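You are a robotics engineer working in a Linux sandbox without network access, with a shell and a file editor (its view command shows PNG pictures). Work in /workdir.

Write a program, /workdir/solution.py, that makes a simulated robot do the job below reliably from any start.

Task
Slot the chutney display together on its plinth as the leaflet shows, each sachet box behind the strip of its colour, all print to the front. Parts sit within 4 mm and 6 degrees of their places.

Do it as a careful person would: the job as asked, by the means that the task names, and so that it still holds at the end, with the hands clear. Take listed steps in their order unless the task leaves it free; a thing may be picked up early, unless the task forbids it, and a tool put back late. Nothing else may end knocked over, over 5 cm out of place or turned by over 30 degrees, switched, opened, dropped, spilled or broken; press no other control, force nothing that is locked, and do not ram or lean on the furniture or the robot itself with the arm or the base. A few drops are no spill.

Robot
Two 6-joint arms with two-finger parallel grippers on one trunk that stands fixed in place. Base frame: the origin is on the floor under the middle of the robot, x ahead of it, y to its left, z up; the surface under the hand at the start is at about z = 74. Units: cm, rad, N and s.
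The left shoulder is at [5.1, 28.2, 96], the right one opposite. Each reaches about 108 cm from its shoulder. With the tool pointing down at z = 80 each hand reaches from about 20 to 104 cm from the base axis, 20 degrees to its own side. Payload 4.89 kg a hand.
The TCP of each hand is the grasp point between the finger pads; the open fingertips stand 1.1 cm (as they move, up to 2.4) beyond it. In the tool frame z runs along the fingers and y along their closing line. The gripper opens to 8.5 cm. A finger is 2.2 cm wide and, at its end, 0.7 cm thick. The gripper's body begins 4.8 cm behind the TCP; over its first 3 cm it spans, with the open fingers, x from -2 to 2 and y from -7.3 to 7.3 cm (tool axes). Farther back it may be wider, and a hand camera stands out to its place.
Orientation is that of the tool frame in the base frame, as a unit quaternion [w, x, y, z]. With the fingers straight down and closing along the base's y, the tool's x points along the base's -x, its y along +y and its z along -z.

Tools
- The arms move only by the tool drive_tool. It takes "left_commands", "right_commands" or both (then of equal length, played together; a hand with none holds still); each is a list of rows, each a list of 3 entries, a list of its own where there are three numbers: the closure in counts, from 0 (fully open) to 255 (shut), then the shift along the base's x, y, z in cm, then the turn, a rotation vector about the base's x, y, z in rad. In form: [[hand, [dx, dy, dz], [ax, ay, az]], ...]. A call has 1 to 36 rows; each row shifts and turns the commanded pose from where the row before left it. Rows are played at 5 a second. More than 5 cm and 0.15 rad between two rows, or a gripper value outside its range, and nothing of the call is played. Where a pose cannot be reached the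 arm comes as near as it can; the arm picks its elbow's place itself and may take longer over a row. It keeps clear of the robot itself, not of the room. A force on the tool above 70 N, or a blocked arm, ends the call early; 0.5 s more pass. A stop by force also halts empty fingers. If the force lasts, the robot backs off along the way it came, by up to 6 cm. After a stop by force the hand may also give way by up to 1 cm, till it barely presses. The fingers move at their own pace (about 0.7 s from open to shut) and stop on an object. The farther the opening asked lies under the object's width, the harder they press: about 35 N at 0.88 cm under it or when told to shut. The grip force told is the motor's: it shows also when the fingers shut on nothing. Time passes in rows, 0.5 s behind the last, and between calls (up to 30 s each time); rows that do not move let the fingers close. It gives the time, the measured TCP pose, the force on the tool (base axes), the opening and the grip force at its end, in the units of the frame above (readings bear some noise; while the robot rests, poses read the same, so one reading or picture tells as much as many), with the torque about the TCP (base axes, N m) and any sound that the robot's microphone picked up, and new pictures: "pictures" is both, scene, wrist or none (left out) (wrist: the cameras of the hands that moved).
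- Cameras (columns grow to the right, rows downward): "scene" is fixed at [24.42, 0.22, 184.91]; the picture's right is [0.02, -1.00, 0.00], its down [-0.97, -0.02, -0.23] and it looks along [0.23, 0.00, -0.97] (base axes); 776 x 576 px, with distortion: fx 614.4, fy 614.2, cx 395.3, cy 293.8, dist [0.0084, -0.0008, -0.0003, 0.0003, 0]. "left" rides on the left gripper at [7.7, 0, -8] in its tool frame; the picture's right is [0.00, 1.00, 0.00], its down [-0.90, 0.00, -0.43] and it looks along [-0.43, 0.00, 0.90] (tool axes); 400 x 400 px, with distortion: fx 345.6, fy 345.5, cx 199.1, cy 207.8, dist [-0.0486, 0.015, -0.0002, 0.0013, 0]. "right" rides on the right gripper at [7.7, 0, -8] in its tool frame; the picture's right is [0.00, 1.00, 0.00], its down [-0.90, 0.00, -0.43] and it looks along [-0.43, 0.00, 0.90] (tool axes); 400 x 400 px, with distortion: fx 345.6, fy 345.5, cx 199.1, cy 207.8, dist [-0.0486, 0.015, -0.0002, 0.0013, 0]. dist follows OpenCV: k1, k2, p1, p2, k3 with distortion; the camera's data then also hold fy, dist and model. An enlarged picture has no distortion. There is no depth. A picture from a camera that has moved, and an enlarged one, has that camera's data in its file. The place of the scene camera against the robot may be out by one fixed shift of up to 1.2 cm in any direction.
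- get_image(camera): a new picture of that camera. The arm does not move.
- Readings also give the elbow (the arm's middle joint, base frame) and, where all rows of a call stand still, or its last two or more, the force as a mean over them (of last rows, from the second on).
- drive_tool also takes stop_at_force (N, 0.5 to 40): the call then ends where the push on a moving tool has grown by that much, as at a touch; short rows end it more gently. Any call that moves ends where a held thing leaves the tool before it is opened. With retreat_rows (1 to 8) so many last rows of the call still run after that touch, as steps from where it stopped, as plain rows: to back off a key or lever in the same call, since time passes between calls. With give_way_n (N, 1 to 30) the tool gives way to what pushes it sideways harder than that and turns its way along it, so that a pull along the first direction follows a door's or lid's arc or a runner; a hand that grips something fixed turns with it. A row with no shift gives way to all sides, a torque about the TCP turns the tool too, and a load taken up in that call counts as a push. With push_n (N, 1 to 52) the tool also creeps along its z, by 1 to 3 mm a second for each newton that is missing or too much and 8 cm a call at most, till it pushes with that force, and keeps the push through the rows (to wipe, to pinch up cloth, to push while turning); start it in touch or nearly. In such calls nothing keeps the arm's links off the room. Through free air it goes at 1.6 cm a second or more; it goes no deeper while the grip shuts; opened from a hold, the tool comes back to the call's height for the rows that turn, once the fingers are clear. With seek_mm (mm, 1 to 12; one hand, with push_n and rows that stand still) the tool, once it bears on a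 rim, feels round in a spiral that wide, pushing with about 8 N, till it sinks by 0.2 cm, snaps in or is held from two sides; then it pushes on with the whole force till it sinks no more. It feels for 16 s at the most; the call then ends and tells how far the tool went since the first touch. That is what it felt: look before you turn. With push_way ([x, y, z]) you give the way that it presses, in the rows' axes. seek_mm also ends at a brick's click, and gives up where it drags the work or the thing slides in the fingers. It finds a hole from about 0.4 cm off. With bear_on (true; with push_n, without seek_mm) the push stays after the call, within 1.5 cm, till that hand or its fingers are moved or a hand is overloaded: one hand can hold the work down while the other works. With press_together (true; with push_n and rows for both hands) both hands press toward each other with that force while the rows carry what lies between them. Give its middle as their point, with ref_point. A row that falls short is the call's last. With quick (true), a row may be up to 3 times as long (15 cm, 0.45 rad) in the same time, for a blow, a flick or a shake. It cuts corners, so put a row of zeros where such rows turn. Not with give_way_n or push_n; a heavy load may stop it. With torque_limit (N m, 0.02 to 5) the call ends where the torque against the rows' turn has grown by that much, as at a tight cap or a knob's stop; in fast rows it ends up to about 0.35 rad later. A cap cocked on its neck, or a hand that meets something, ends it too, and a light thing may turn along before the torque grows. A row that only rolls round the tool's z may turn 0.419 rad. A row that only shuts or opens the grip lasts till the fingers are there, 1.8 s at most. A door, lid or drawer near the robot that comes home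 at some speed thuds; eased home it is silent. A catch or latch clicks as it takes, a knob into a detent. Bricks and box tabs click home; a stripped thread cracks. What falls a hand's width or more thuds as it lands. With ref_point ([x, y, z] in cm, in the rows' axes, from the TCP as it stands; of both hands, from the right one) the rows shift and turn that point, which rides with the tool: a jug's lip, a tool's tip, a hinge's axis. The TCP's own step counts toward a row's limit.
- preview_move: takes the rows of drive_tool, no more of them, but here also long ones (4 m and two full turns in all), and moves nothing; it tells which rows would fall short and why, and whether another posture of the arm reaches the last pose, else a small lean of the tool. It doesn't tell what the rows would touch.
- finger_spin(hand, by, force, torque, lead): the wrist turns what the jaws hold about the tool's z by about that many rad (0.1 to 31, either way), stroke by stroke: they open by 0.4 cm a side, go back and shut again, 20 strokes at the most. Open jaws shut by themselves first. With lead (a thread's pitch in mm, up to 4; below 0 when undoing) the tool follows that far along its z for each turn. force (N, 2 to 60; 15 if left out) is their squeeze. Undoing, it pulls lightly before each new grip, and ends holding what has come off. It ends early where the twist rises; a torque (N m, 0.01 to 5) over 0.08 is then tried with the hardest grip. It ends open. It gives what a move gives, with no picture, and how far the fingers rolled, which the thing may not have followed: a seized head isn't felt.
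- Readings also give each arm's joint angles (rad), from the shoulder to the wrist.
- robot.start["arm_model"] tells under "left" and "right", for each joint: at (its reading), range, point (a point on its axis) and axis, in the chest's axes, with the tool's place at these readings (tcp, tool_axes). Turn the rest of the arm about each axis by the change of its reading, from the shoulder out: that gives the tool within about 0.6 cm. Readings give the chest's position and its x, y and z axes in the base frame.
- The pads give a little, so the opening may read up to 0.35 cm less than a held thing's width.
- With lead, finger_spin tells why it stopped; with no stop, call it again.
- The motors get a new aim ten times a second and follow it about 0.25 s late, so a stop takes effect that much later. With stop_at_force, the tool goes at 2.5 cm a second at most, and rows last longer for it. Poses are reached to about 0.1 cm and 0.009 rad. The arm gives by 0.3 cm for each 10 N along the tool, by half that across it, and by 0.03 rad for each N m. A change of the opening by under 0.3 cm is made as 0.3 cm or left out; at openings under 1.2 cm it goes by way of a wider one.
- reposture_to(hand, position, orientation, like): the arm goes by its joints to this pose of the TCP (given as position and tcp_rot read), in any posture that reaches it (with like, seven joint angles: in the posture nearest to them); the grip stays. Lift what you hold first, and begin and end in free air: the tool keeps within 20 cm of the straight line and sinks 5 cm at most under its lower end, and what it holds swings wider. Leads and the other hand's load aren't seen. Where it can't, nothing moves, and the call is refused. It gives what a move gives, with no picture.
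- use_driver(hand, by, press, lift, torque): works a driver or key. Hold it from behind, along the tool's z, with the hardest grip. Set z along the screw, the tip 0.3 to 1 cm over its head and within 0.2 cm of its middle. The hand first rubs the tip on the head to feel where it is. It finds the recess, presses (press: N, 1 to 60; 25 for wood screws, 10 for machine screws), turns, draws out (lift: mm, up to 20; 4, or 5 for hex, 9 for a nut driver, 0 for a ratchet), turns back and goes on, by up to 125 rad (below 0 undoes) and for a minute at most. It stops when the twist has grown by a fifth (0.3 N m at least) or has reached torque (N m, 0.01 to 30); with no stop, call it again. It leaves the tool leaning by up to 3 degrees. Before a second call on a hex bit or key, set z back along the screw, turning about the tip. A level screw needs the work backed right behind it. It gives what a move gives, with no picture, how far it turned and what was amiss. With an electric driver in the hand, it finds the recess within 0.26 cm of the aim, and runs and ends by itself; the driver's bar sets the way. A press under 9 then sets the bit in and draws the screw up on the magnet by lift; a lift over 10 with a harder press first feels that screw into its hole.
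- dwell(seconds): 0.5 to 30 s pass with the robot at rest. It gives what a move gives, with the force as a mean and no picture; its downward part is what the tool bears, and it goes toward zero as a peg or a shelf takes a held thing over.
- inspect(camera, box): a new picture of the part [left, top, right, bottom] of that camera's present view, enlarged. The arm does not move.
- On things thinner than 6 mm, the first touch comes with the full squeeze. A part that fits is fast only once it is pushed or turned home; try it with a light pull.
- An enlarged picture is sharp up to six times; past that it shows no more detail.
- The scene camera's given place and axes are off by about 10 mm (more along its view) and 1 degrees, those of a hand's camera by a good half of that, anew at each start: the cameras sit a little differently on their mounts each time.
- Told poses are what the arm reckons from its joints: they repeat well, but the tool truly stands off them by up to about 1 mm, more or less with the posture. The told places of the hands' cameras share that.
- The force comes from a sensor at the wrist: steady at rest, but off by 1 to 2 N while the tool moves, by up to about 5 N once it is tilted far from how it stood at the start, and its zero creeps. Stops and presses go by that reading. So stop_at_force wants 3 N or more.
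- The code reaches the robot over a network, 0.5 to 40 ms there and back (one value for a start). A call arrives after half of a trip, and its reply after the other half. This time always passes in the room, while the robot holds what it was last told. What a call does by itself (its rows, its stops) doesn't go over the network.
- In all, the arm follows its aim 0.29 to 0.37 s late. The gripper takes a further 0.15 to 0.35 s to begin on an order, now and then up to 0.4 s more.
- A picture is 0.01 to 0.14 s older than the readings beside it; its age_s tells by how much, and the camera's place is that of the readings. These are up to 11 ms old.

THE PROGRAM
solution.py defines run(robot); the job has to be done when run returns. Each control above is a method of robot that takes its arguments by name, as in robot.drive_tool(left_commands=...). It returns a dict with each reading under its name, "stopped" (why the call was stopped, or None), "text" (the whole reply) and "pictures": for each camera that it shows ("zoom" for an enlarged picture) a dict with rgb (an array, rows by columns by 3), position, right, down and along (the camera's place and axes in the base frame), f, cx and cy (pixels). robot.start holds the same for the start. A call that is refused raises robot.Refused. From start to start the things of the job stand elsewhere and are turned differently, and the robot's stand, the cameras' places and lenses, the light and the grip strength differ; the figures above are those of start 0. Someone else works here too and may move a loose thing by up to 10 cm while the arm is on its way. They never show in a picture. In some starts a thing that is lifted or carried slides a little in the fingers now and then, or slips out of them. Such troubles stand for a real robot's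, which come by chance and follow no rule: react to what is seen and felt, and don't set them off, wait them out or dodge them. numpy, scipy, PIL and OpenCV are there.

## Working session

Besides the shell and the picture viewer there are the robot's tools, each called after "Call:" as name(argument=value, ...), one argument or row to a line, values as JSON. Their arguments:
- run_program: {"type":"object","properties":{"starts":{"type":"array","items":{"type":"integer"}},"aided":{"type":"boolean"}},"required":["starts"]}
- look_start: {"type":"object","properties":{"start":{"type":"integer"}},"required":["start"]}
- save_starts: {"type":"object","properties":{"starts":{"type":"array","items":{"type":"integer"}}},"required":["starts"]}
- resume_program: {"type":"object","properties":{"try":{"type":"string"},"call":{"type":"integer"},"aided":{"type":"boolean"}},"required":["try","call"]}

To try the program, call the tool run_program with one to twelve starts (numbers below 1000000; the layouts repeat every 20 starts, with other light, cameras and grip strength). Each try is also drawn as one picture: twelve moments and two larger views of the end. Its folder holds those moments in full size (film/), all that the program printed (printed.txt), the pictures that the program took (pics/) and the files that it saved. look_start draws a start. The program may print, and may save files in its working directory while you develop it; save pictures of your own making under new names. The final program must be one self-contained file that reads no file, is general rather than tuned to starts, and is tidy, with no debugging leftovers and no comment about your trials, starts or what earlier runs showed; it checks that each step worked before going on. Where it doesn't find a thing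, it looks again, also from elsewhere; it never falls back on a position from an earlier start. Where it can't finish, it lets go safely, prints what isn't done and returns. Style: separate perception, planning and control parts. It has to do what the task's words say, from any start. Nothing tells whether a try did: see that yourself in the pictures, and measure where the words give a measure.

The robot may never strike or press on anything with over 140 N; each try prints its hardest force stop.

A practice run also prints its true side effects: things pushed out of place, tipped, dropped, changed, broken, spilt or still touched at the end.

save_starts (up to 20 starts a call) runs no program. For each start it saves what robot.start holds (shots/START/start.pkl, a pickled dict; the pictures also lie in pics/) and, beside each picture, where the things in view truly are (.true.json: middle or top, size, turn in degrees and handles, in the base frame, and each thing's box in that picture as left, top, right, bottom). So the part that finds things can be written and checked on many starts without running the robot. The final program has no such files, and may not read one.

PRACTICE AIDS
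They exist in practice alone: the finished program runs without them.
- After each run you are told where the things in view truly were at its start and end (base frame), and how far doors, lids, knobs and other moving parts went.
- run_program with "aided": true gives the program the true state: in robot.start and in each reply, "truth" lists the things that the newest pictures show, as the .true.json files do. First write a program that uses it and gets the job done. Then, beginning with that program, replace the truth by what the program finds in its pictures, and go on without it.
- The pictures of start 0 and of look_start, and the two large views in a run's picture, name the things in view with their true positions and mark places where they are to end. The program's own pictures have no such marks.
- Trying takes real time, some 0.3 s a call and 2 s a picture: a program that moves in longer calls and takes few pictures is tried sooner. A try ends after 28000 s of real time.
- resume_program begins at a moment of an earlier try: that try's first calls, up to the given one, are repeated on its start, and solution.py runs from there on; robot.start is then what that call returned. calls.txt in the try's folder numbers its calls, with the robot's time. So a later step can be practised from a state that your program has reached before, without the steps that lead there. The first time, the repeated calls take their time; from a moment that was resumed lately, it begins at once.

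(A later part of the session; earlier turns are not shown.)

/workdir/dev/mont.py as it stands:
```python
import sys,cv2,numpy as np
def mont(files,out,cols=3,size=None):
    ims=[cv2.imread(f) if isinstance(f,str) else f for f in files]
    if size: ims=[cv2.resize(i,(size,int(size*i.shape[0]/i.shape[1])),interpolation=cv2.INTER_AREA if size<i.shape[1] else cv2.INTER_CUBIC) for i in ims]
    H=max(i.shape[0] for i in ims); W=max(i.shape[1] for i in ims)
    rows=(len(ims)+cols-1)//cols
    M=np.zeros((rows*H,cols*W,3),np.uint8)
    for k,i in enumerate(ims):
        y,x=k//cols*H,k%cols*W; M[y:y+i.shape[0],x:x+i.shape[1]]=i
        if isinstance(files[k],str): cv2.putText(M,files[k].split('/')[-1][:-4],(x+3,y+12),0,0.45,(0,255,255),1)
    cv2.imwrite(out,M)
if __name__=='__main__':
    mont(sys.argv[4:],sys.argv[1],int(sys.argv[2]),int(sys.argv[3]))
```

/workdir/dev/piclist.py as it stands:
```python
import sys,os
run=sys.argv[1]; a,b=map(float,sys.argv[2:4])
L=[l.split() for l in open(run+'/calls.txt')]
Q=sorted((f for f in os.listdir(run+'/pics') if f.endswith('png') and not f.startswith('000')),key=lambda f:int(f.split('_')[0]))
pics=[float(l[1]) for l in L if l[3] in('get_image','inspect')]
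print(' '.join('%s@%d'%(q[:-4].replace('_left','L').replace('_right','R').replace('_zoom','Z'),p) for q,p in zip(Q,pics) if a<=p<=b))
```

```bash
cd /workdir && awk '$4!="preview_move" && $2>310 && $2<460' runs/068_start60/calls.txt | cut -c1-140 | awk '{printf "%s:%s:%s", $1,$2,substr($4,1,3); for(i=5;i<=NF;i++) printf " %s",$i; printf " | "}' | fold -w 220; echo; python3 dev/piclist.py runs/068_start60 310 460 | head -50; sed -n 315,582p src/60_job.py | grep -v '#DEV$'
```

```text
221:311.5:dri | 222:313.1:dri | 224:315.6:dri | 225:315.6:ins | 227:317.1:dri | 229:322.2:dri | 230:322.2:get | 232:323.6:dri | 233:326.1:dri | 234:327.5:dri | 235:329.7:dri | 236:331.7:dri | 237:333.1:dri | 238:335.7:dr
i | 239:339.0:dri | 240:341.6:dri | 241:343.3:dri | 243:350.7:dri | 244:350.8:get | 246:353.6:dri | 247:353.7:get | 249:356.5:dri | 250:356.6:get | 252:359.4:dri | 253:359.5:get | 255:362.3:dri | 256:362.4:get | 257:366.
2:dri | 258:370.9:dri | 260:372.7:dri | 261:376.4:dri | 262:384.2:dri | 263:386.2:dri | 264:386.2:get | 265:387.5:dri | 266:390.0:dri | 267:391.4:dri | 268:392.8:dri | 269:394.2:dri | 270:396.7:dri | 271:404.7:dri | 272:
406.1:dri | 274:413.4:dri | 275:413.4:get | 277:416.3:dri | 278:416.3:get | 280:419.2:dri | 281:419.2:get | 283:422.1:dri | 284:422.1:get | 286:425.0:dri | 287:425.0:get | 288:428.8:dri | 289:433.5:dri | 291:435.0:dri | 
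292:438.9:dri | 293:446.7:dri | 294:448.7:dri | 295:448.7:get | 296:450.1:dri | 297:452.5:dri | 298:454.7:dri | 299:456.9:dri | 
258Z@315 263R@322 279R@350 282R@353 285R@356 288R@359 291R@362 300R@386 313R@413 316R@416 319R@419 322R@422 325R@425 334R@448
                searched.append(spot)
                self.relocate(stray, spot)
            if stray.views or len(searched) == ATTEMPTS:
                break
        miss = difference(self.place_of(stray.part), stray.body.pose)
        if stray.views and np.linalg.norm(miss[:3]) < 1 and np.linalg.norm(miss[3:]) < 0.12:
            watcher, other = self.arms_for(stray.body.centre)
            self.watch(watcher, stray.part)
            views, stray.views = stray.views, []
            if not self.accept(other, stray):
                stray.views = views

    def follow_plinth(self):
        """Finds the display again after it has been moved."""
        for view in self.survey_views():
            if follow_display(view, self.display):
                return
        raise Setback("the plinth was not found again")

    # ---- Picking up ----

    def choose(self, part):
        """The loose body to use for this part."""
        if not any(map(part.looks_like, self.loose + [stray.body for stray in self.strays])):
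            self.survey(part)
        if not self.loose_like(part):
            raise Setback("it was not found")
        return min(self.loose_like(part), key=lambda body: body.centre[0])

    def reaches(self, arm, body, grasp):
        """Whether the arm can follow the grasp's way, with some reach to spare."""
        way = [body.pose @ T for T in grasp.way]
        return arm.can_reach(self.path_to(arm, body.pose @ grasp.ready) + way + [backed(way[-1], -1.5)])

    def grasp_for(self, arm, part, body):
        """The best grasp of a stored body that the arm can reach."""
        obstacles = [other for other in self.scene if other is not body]
        for grasp in plan_grasps(part.kind, body, self.place_of(part), obstacles, arm.side):
            if self.reaches(arm, body, grasp):
                return grasp
        raise OutOfReach("no grasp of it has room and is in reach")

    def close_in(self, arm, body, grasp):
        """Brings the open fingers from just before the body to where they grip it."""
        arm.set_opening(grasp.opening)
        arm.go([body.pose @ grasp.ready])
        if not arm.move([body.pose @ T for T in grasp.way], APPROACH, guard=6):
            raise Setback("the fingers touched something on their way in")

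    def lift(self, arm, unloaded):
        """Lifts what has just been gripped clear of its holder. unloaded is the force from before the grip."""
        arm.check_load()
        gripped, axis = arm.aim, arm.load.origin[:3, 2]
        free = arm.move([shifted(gripped, 3 * (axis if axis[2] > 0.99 else UP))], APPROACH, guard=12)
        arm.check_load()
        if not free or (unloaded - arm.force)[2] > HEAVIEST_PART:
            arm.move([gripped], CREEP, guard=12)
            self.let_go(arm)
            raise Setback("it did not come free")

    def pick(self, arm, part, body):
        """Takes a part out of its holder."""
        wide = self.inspect(arm, part, body)
        grasp = self.grasp_for(arm, part, body)
        arm.set_opening(grasp.opening)
        self.travel(arm, [body.pose @ grasp.ready])
        wide.chain[0].loosen(OTHER_VIEW_PLAY)
        if body not in refit([wide, self.look(arm)], self.near(body), self.scene, (6, 4, 3, 2)):
            raise self.mislaid(part, body)
        grasp = self.grasp_for(arm, part, body)
        try:
            self.close_in(arm, body, grasp)
        except Setback as touch:
            self.recover()
            raise self.mislaid(part, body, str(touch))
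        unloaded = arm.force
        arm.grip(part, grasp, upright(*body.pose[:3, 3], yaw_of(body.pose)))
        self.loose.remove(body)
        self.lift(arm, unloaded)

    def rescue_plan(self, stray, body):
        """An arm and the best grasp in its reach for a stray part that lies like the body, or None."""
        grasps = plan_rescues(stray.part.kind, body, self.place_of(stray.part), self.site(stray.body), self.tried)
        for grasp in itertools.islice(grasps, 12):
            for arm in self.arms_for(body.centre):
                if self.reaches(arm, body, grasp):
                    return arm, grasp
        return None

    def shove_plan(self, stray):
        """An arm and a shove that takes a stray part to where it can be gripped or, failing that, into the open."""
        site = self.site(stray.body)
        shoves = plan_shoves(stray.body, site)
        useful = (shove for shove in shoves if self.rescue_plan(stray, shove.moved))
        others = sorted(shoves, key=lambda shove: 3 * shove.on_top - site.openness(shove.moved))
        for shove in itertools.chain(useful, others if self.setbacks > 1 else ()):
            for arm in self.arms_for(shove.moved.centre):
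                if arm.can_reach(self.path_to(arm, shove.start) + [shifted(shove.start, shove.shift)]):
                    return arm, shove
        self.tried.clear()
        raise Setback("it lies where it cannot be gripped")

    def shove(self, stray):
        """Slides a stray part that cannot be gripped where it lies."""
        arm, shove = self.shove_plan(stray)
        arm.set_opening(0)
        self.descend(arm, raised(shove.start, 1))
        stray.body, stray.views = shove.moved, []
        if shove.on_top:
            arm.move([raised(shove.start, -1)], CREEP, guard=3)
            arm.rub(shove.shift, DRAG_FORCE)
        else:
            arm.move([shove.start], CREEP, guard=3)
            arm.move([shifted(arm.aim, shove.shift)], APPROACH, guard=8)
            arm.move([shifted(arm.aim, -unit(shove.shift))], APPROACH, guard=8)
        arm.move([raised(arm.aim, 6)], APPROACH, guard=12)

    def rescue(self, part, stray):
        """Takes up a stray part. Returns the arm that then holds it from above."""
        for _ in range(SHOVES):
            for arm in (self.left, self.right):
                self.park(arm)
            plan = self.rescue_plan(stray, stray.body)
            if plan:
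                break
            self.shove(stray)
            self.seek(stray)
            if not stray.views:
                raise Setback("it was not found again")
        else:
            raise Setback("it could not be slid to where it can be gripped")
        (arm, grasp), body = plan, stray.body
        self.tried.append((grasp, body.pose))
        arm.set_opening(grasp.opening)
        self.descend(arm, body.pose @ grasp.ready)
        for view in stray.views:
            view.chain[0].loosen(OTHER_VIEW_PLAY)
        near = self.look(arm)
        fit(stray.views + [near], [body], self.site(body).obstacles, (6, 4, 3, 2))
        if coverage(near, body, self.scene, body.shape.coat) < 0.5:
            raise Setback("it was no longer where it had been seen")
        self.close_in(arm, body, grasp)
        unloaded = arm.force
        arm.grip(part, grasp, stray.home)
        self.strays.remove(stray)
        self.lift(arm, unloaded)
        while not fit_to_set(arm.load.grasp, self.place_of(part)):
            arm = self.hand_over(arm)
        return arm

    def meeting(self, giver, taker):
        """The grasp by which the one hand takes the other's load, and the load's pose for that."""
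        load = giver.load
        kind, tool = load.part.kind, inverse(load.in_hand)
        plans = plan_handovers(kind, load.grasp, tool, self.place_of(load.part), giver.side)
        for (grasp, T), spot in itertools.product(plans[:8], HANDOVER_SPOTS):
            goal = shifted(T, (*spot, self.floor + 1 - min(apply(T, kind.shape.corners)[:, 2].min(), -6)))
            if (giver.can_reach(up_and_over(giver.aim, goal @ tool))
                    and taker.can_reach([backed(goal @ grasp.ready, 6), goal @ grasp.grip])):
                return grasp, goal
        raise Setback("it could not be passed to the other hand")

    def hand_over(self, giver):
        """Passes the load to the other hand. Returns that arm."""
        load, taker = giver.load, self.other(giver)
        self.park(taker)
        grasp, goal = self.meeting(giver, taker)
        self.carry(giver, goal)
        taker.set_opening(grasp.opening)
        taker.go([backed(goal @ grasp.ready, distance) for distance in (12, 6)])
        giver.check_load()
        own, other = self.look(giver), self.look(taker)
        follow_slide([other, own], load.body, self.scene)
        seen = Body(load.body.shape, load.body.colour, Joint(load.body.pose, HANDOVER_PLAY))
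        matches = fit([other], [seen], self.scene, (10, 7, 5, 3, 2))
        way = [seen.pose @ grasp.ready, seen.pose @ grasp.grip]
        if support(matches, seen)[0] > 0.5 and taker.move(way, APPROACH, guard=6):
            taker.grip(load.part, grasp, load.home)
            if taker.holding:
                giver.release(farther=12)
                self.park(giver)
                taker.check_load()
                return taker
            taker.release()
        taker.go([backed(taker.aim, 10)])
        self.park(taker)
        raise Setback("the other hand did not get hold of it")

    # ---- Carrying and putting back ----

    def carry(self, arm, goal):
        """Brings the arm's load to this pose, no higher than it takes to clear everything on the way."""
        load = arm.load
        tool, shape = goal @ inverse(load.in_hand), load.body.shape
        ground = np.vstack([self.plinth.corners, load.body.corners, apply(goal, shape.corners)])
        points = np.vstack([apply(load.in_hand, shape.points), hand_points(load.grasp.width)])
        far = np.linalg.norm((tool - arm.aim)[:2, 3]) > 2 or np.linalg.norm(difference(arm.aim, tool)[3:]) > 0.15
        path = up_and_over(arm.aim, tool)[:2]
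        if far:
            path = Relief(self.table, ground, self.scene, self.all_located).route(arm.aim, tool, points)
        arrived = arm.move(path, CARRY)
        arm.check_load()
        if not arrived:
            raise OutOfReach("it could not be carried there")
        arm.move([tool], APPROACH, guard=6)
        arm.check_load()

    def let_go(self, arm):
        """Opens the hand. Till its load has been seen again, it counts as a stray, which is returned."""
        load = arm.load
        body = Body(load.part.kind.shape, load.part.colour, Joint(arm.pose @ load.in_hand))
        self.strays.append(Stray(load.part, body, load.home))
        arm.release()
        return self.strays[-1]

    def check_hold(self, arm):
        """Has the other arm look whether the load has slid in the fingers by more than its camera may be out."""
        watcher, body = self.other(arm), arm.load.body
        joint, before, expected = body.chain[1], body.chain[1].T, body.pose
        watcher.set_opening(FULLY_OPEN)
        with contextlib.suppress(OutOfReach):
            self.travel(watcher, watching_poses(watcher.side, arm.load.part, expected, -np.pi / 2, self.floor))
            views = [self.look(watcher), self.look(arm)]
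            follow_slide(views, body, self.scene)
        if same_spot(body.shape, expected, body.pose, 0.4):
            joint.T = before

    def put_down(self, arm, spots):
        """Sets the load into its holder at the first of these poses near by that takes it."""
        load, kind = arm.load, arm.load.part.kind
        for spot, aside in itertools.product(spots, (0, 0.15, -0.15)):
            hover, *way = (spot @ pose((0, aside, 0)) @ stage for stage in way_home(kind))
            tool = hover @ inverse(load.in_hand)
            arm.move(route(arm.aim, tool, tool[2, 3] + MOST_SLIDE), APPROACH, guard=20)
            arm.check_load()
            tool = inverse(hover) @ arm.carrying(load.in_hand, hover)
            arm.move([T @ tool for T in way], CREEP, guard=kind.push)
            arm.check_load()
            if not same_spot(kind.shape, spot, load.body.pose, 0.7):
                self.check_hold(arm)
            if same_spot(kind.shape, spot, load.body.pose, 0.7):
                arm.release()
                self.loose.append(stored(load.part, spot))
                return
        self.let_go(arm)

    def put_back(self, arm):
        """Takes the load back to its holder or, if it is held any way, to where it lay."""
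        load = arm.load
        arm.check_load()
        if fit_to_set(load.grasp, load.home):
            self.carry(arm, raised(load.home, load.part.kind.sunk + 3))
            self.put_down(arm, [load.home])
        else:
            self.carry(arm, raised(load.origin, 2))
```

```bash
cd /workdir && D=runs/068_start58/pics; ls $D | sed -n '1,3p' ; f(){ ls $D/$1_*.png; }; python3 dev/mont.py /tmp/a.png 4 400 $(f 532) $(f 535) $(f 542) $(f 545) $(f 548) $(f 551) $(f 568) $(f 583) $(f 590) $(f 604) $(f 616) $(f 617); ls $D | tail -22 | tr '\n' ' '
```

```text
000_left.json
000_left.png
000_right.json
667_right.json 667_right.png 676_zoom.json 676_zoom.png 677_right.json 677_right.png 682_zoom.json 682_zoom.png 683_right.json 683_right.png 688_zoom.json 688_zoom.png 689_right.json 689_right.png 692_zoom.json 692_zoom.png 693_right.json 693_right.png 696_left.json 696_left.png 700_right.json 700_right.png 
```

View /tmp/a.png

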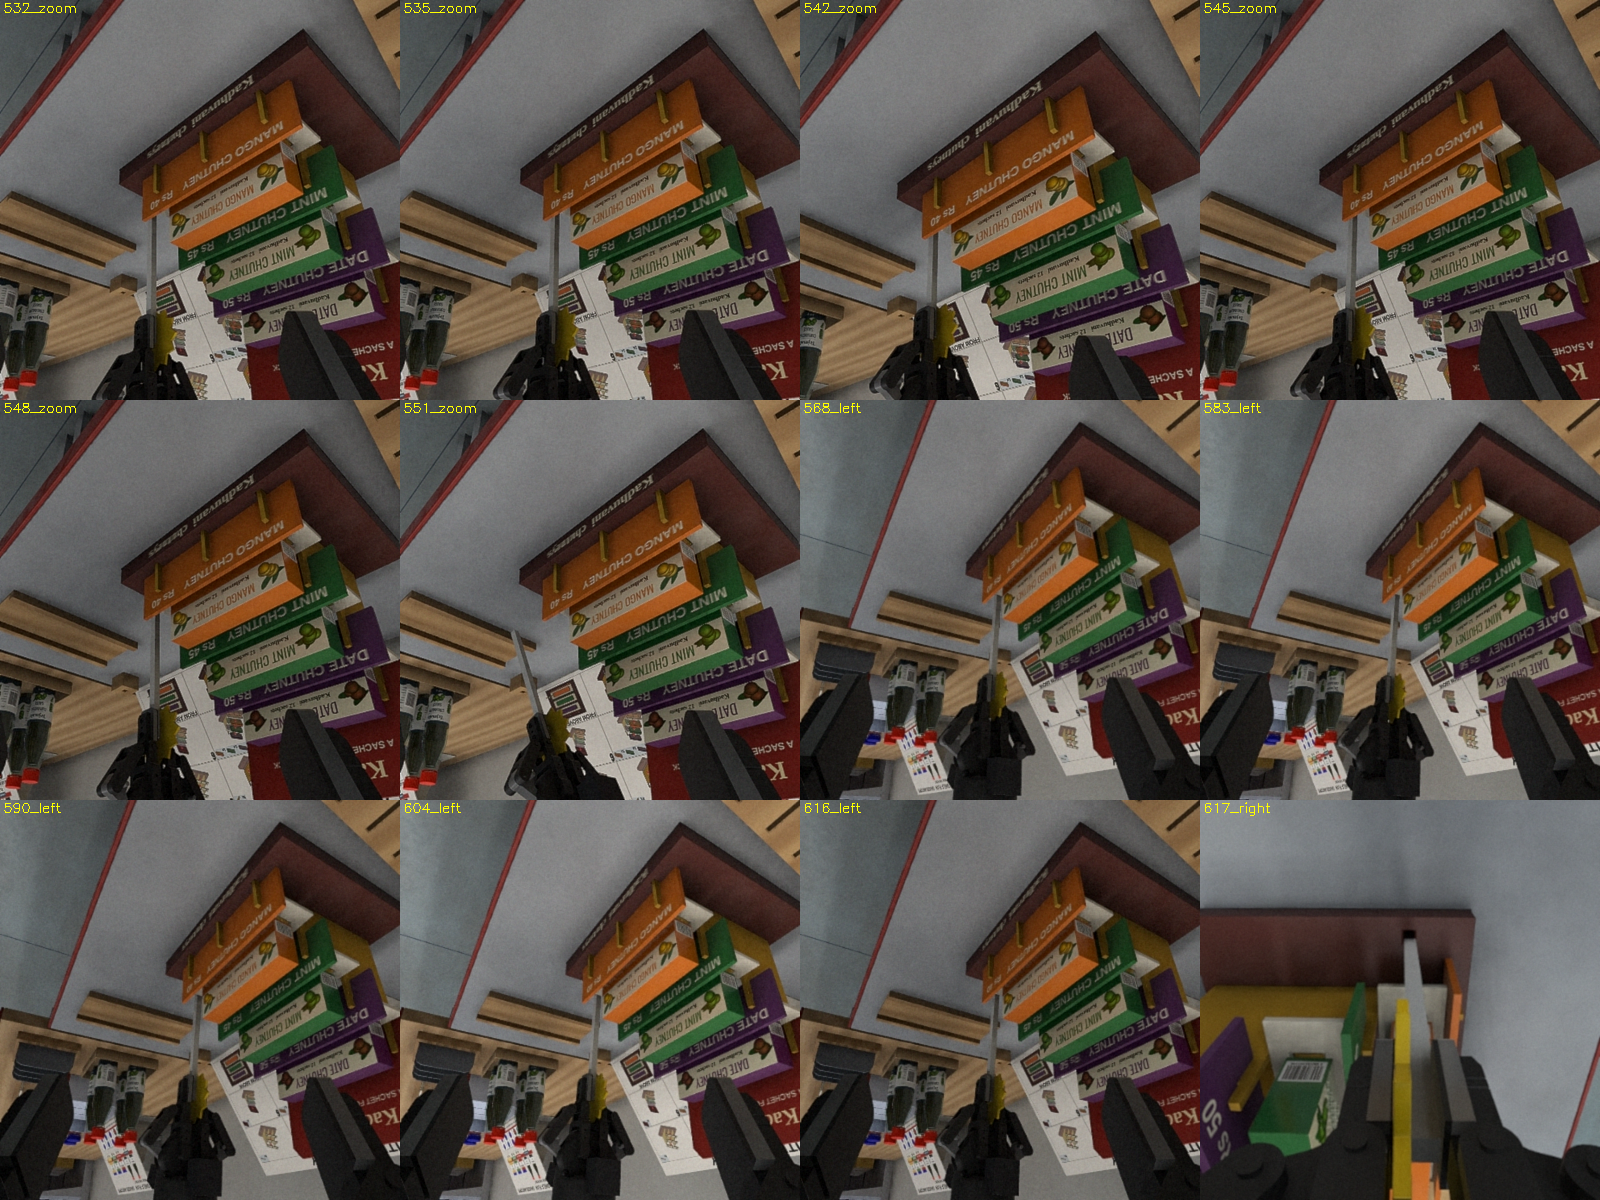

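```bash
cd /workdir && D=runs/068_start58/pics; python3 dev/piclist.py runs/068_start58 690 745; python3 dev/piclist.py runs/068_start58 975 1040; f(){ ls $D/$1_*.png; }; python3 dev/mont.py /tmp/a.png 4 400 $(f 533) $(f 536) $(f 543) $(f 546) $(f 549) $(f 552) $(f 562) $(f 569) $(f 591) $(f 605) $(f 677) $(f 683); cat dev/flagend.py; cat dev/rs.sh; cat dev/tail.py | head -120
```

```text
502R@692 503L@692 507R@700 508L@700 511R@706 512L@706 518Z@715 523R@721
667R@979 676Z@1000 677R@1000 682Z@1007 683R@1007 688Z@1018 689R@1018 692Z@1024 693R@1024 696L@1027 700R@1032
# the flag's offset in the last pictures of a try
import sys; runs=sys.argv[1:]; sys.argv=['x']; __name__='x'
exec(open('/workdir/dev/ghost.py').read())
for run in runs:
    F,i,plinth,mounts,tints=calib(run); line=os.path.basename(run)
    for fs in (F[-6:-4],F[-4:-2],F[-2:]):
        vs=[]
        for f in fs:
            p=pic(f); side='left' if 'left' in f else 'right' if 'right' in f else ('left' if 'right' in fs[1] else 'right')
            v=View(p,mounts[side],[],tints[side]); v.chain[0].loosen(OTHER_VIEW_PLAY); vs.append(v)
        plinth.chain[0].loosen(PLINTH_PLAY)
        D=[plinth]+[Body(p.kind.shape,p.colour,plinth.chain[0],Joint(p.place,SEATED_PLAY[p.kind])) for p in PARTS]
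        m=fit(vs,D,[],(9,7,5,3,2,2)); fl=D[-1]
        d=apply(inverse(plinth.pose@PARTS[-1].place),fl.centre)-FLAG.centre
        line+=' | %s %.2f sup %.2f'%(d[:2],np.linalg.norm(d),support(m,fl)[0])
    print(line,flush=True)
#!/bin/bash
# rs.sh RUN N "mishaps" [last part name]
cat > /tmp/exp.py <<X
def experiment(robot):
    job = resumed(robot, '$1', $2); _MISHAPS.extend([$3])
    try:
        if '$4':
            for part in PARTS:
                job.persist(part)
                if part.name == '$4': break
        else: job.build()
        print('done')
    except Setback as s: print('Stopped', s)
    for arm in (job.left, job.right): job.park(arm)
X
/workdir/build.sh dev /tmp/exp.py


# ---- dev only ----
import pickle, time, traceback
np.set_printoptions(precision=2, suppress=True, linewidth=200)
_LOG = []; _N = [0]; _JOB = [None]
def log(*a):
    t = _JOB[0].left.readings.get('time', 0) if _JOB[0] else 0
    with open('log.txt', 'a') as f: print('%5.0f' % t, *a, file=f)
def pose6(T):
    d = difference(np.eye(4), T); return '[%5.2f %5.2f %5.2f | %5.2f %5.2f %5.2f]' % (*d[:3], *np.degrees(d[3:]))
def show(b):
    return '%s %s yaw %.1f tilt %.1f' % (b.colour, b.centre, np.degrees(yaw_of(b.pose)), np.degrees(np.arccos(min(1, b.pose[2, 2]))))
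def dump(name, views, matches):
    ims = []
    for view in views:
        im = np.clip(view.image * min(2.0, 120 / view.image.mean()), 0, 255).astype(np.uint8)[:, :, ::-1]
        s = 1.6; im = cv2.resize(im, None, fx=s, fy=s, interpolation=cv2.INTER_CUBIC)
        for m in matches:
            if m.view is view and m.count:
                for p, o in zip(view.project(apply(m.body.pose, m.local)), m.found & (abs(m.misfit()) < 1.2)):
                    cv2.circle(im, tuple(np.round(((p + 0.5) * s - 0.5) * 4).astype(int).tolist()), 4, (255, 255, 0) if o else (255, 0, 255), -1, cv2.LINE_AA, 2)
        ims.append(im)
    _N[0] += 1; cv2.imwrite('d%03d.jpg' % _N[0], np.hstack(ims)); log('   dump', _N[0], name)
_TRUTH = {}
def truth_note(reply):
    t = reply.get('truth')
    if t:
        L = t.get('things', t) if isinstance(t, dict) else t
        for th in L:
            if isinstance(th, dict) and 'centre' in th: _TRUTH.setdefault(reply.get('time', 0), []).append(th)
        for k in sorted(_TRUTH)[:-2]: del _TRUTH[k]
    return reply
def truth_error(job, body):
    L = [t for k in _TRUTH for t in _TRUTH[k]]
    if not L: return ''
    out = []
    for b in (body, job.plinth):
        t = min(L, key=lambda t: np.linalg.norm(np.array(t['centre']) - b.centre) + np.abs(np.array(t['size']) - (b.shape.upper - b.shape.lower)).sum())
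        out.append((b.centre - t['centre'], (np.degrees(yaw_of(b.pose)) - t['yaw'] + 90) % 180 - 90, t.get('tilt')))
    R = job.plinth.pose[:3, :3].T
    return 'ERR rel %s yaw %.1f tilt %s plinth %s' % (R @ (out[0][0] - out[1][0]), out[0][1] - out[1][1], out[0][2], out[1][0])
class _Counter:
    def __init__(self, robot, n=0): self._r, self.n, self.start, self.Refused = robot, n, robot.start, robot.Refused
    def __getattr__(self, k):
        f = getattr(self._r, k)
        def call(**a):
            self.n += 1; return f(**a)
        return call
def checkpoint(job, tag):
    n = job.left.robot.n; freeze(job, 'c%04d.pkl' % n); log('   checkpoint', n, tag)
def keep(name, *things):
    freeze(things, 'm%03d.pkl' % (_N[0] + 1))
def trouble(job, part, setback):
    if 'slipped' not in str(setback): print('%.0f' % job.left.readings['time'], part.name, setback)
    log('   at', [(a.name, a.pose[:3, 3], a.width) for a in (job.left, job.right)])
    checkpoint(job, 'setback')
_MISHAPS = []   # (part name, stage, height share, across share)
def mishap(job, arm, stage, path=None):
    for m in _MISHAPS:
        if arm.load and m[0] == arm.load.part.name and m[1] == stage:
            _MISHAPS.remove(m)
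            if m[2] == 'slide':
                g = np.array(arm.load.grasp.tips); j = arm.load.body.chain[2]
                j.T = j.T @ pose(g + (m[3][0], 0, m[3][1]), (0, m[3][2], 0)) @ pose(-g); log('SLID', m); return
            if path:
                steps = [T for A, B in zip([arm.aim] + path, path) for T in steps_between(A, B, 3.0, 0.12)]
                goals = steps[:max(1, min(m[2], len(steps)))]
                arm.move(goals, CARRY)
            arm.set_opening(arm.load.grasp.width + 0.9); arm.lost_hold = True; arm.wait(0.5)
            log('MISHAP', m, arm.pose[:3, 3]); arm.check_load()
_init = Job.__init__
def _init2(self, robot):
    _init(self, robot); _JOB[0] = self
Job.__init__ = _init2
_run = run
def run(robot):
    try: experiment(robot) if 'experiment' in globals() else _run(_Counter(robot))
    except SystemExit: pass
    except Exception: print(traceback.format_exc()[-900:])
def resumed(robot, run, n):
    job = thaw('/workdir/runs/%s/c%04d.pkl' % (run, n), _Counter(robot, n)); _JOB[0] = job
    for k, v in dict(stand=None, strays=[], homes={}, setbacks=0, tried=[]).items(): job.__dict__.setdefault(k, v)
    if 'back' not in job.__dict__: job.sides = (job.extent[0][1] - 3, job.extent[1][1] + 3); job.back = max(job.plinth.centre[0] + 27, job.extent[1][0] + 10)
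    job.__dict__.setdefault('front', job.plinth.centre[0] - 16)
    job.left.readings.update({k: v for k, v in robot.start.items() if k != 'text'})
    for arm in (job.left, job.right):
        if np.linalg.norm(difference(arm.aim, arm.pose)) > 0.3: print('DIVERGED', arm.name); arm.aim = arm.pose
    return job
```

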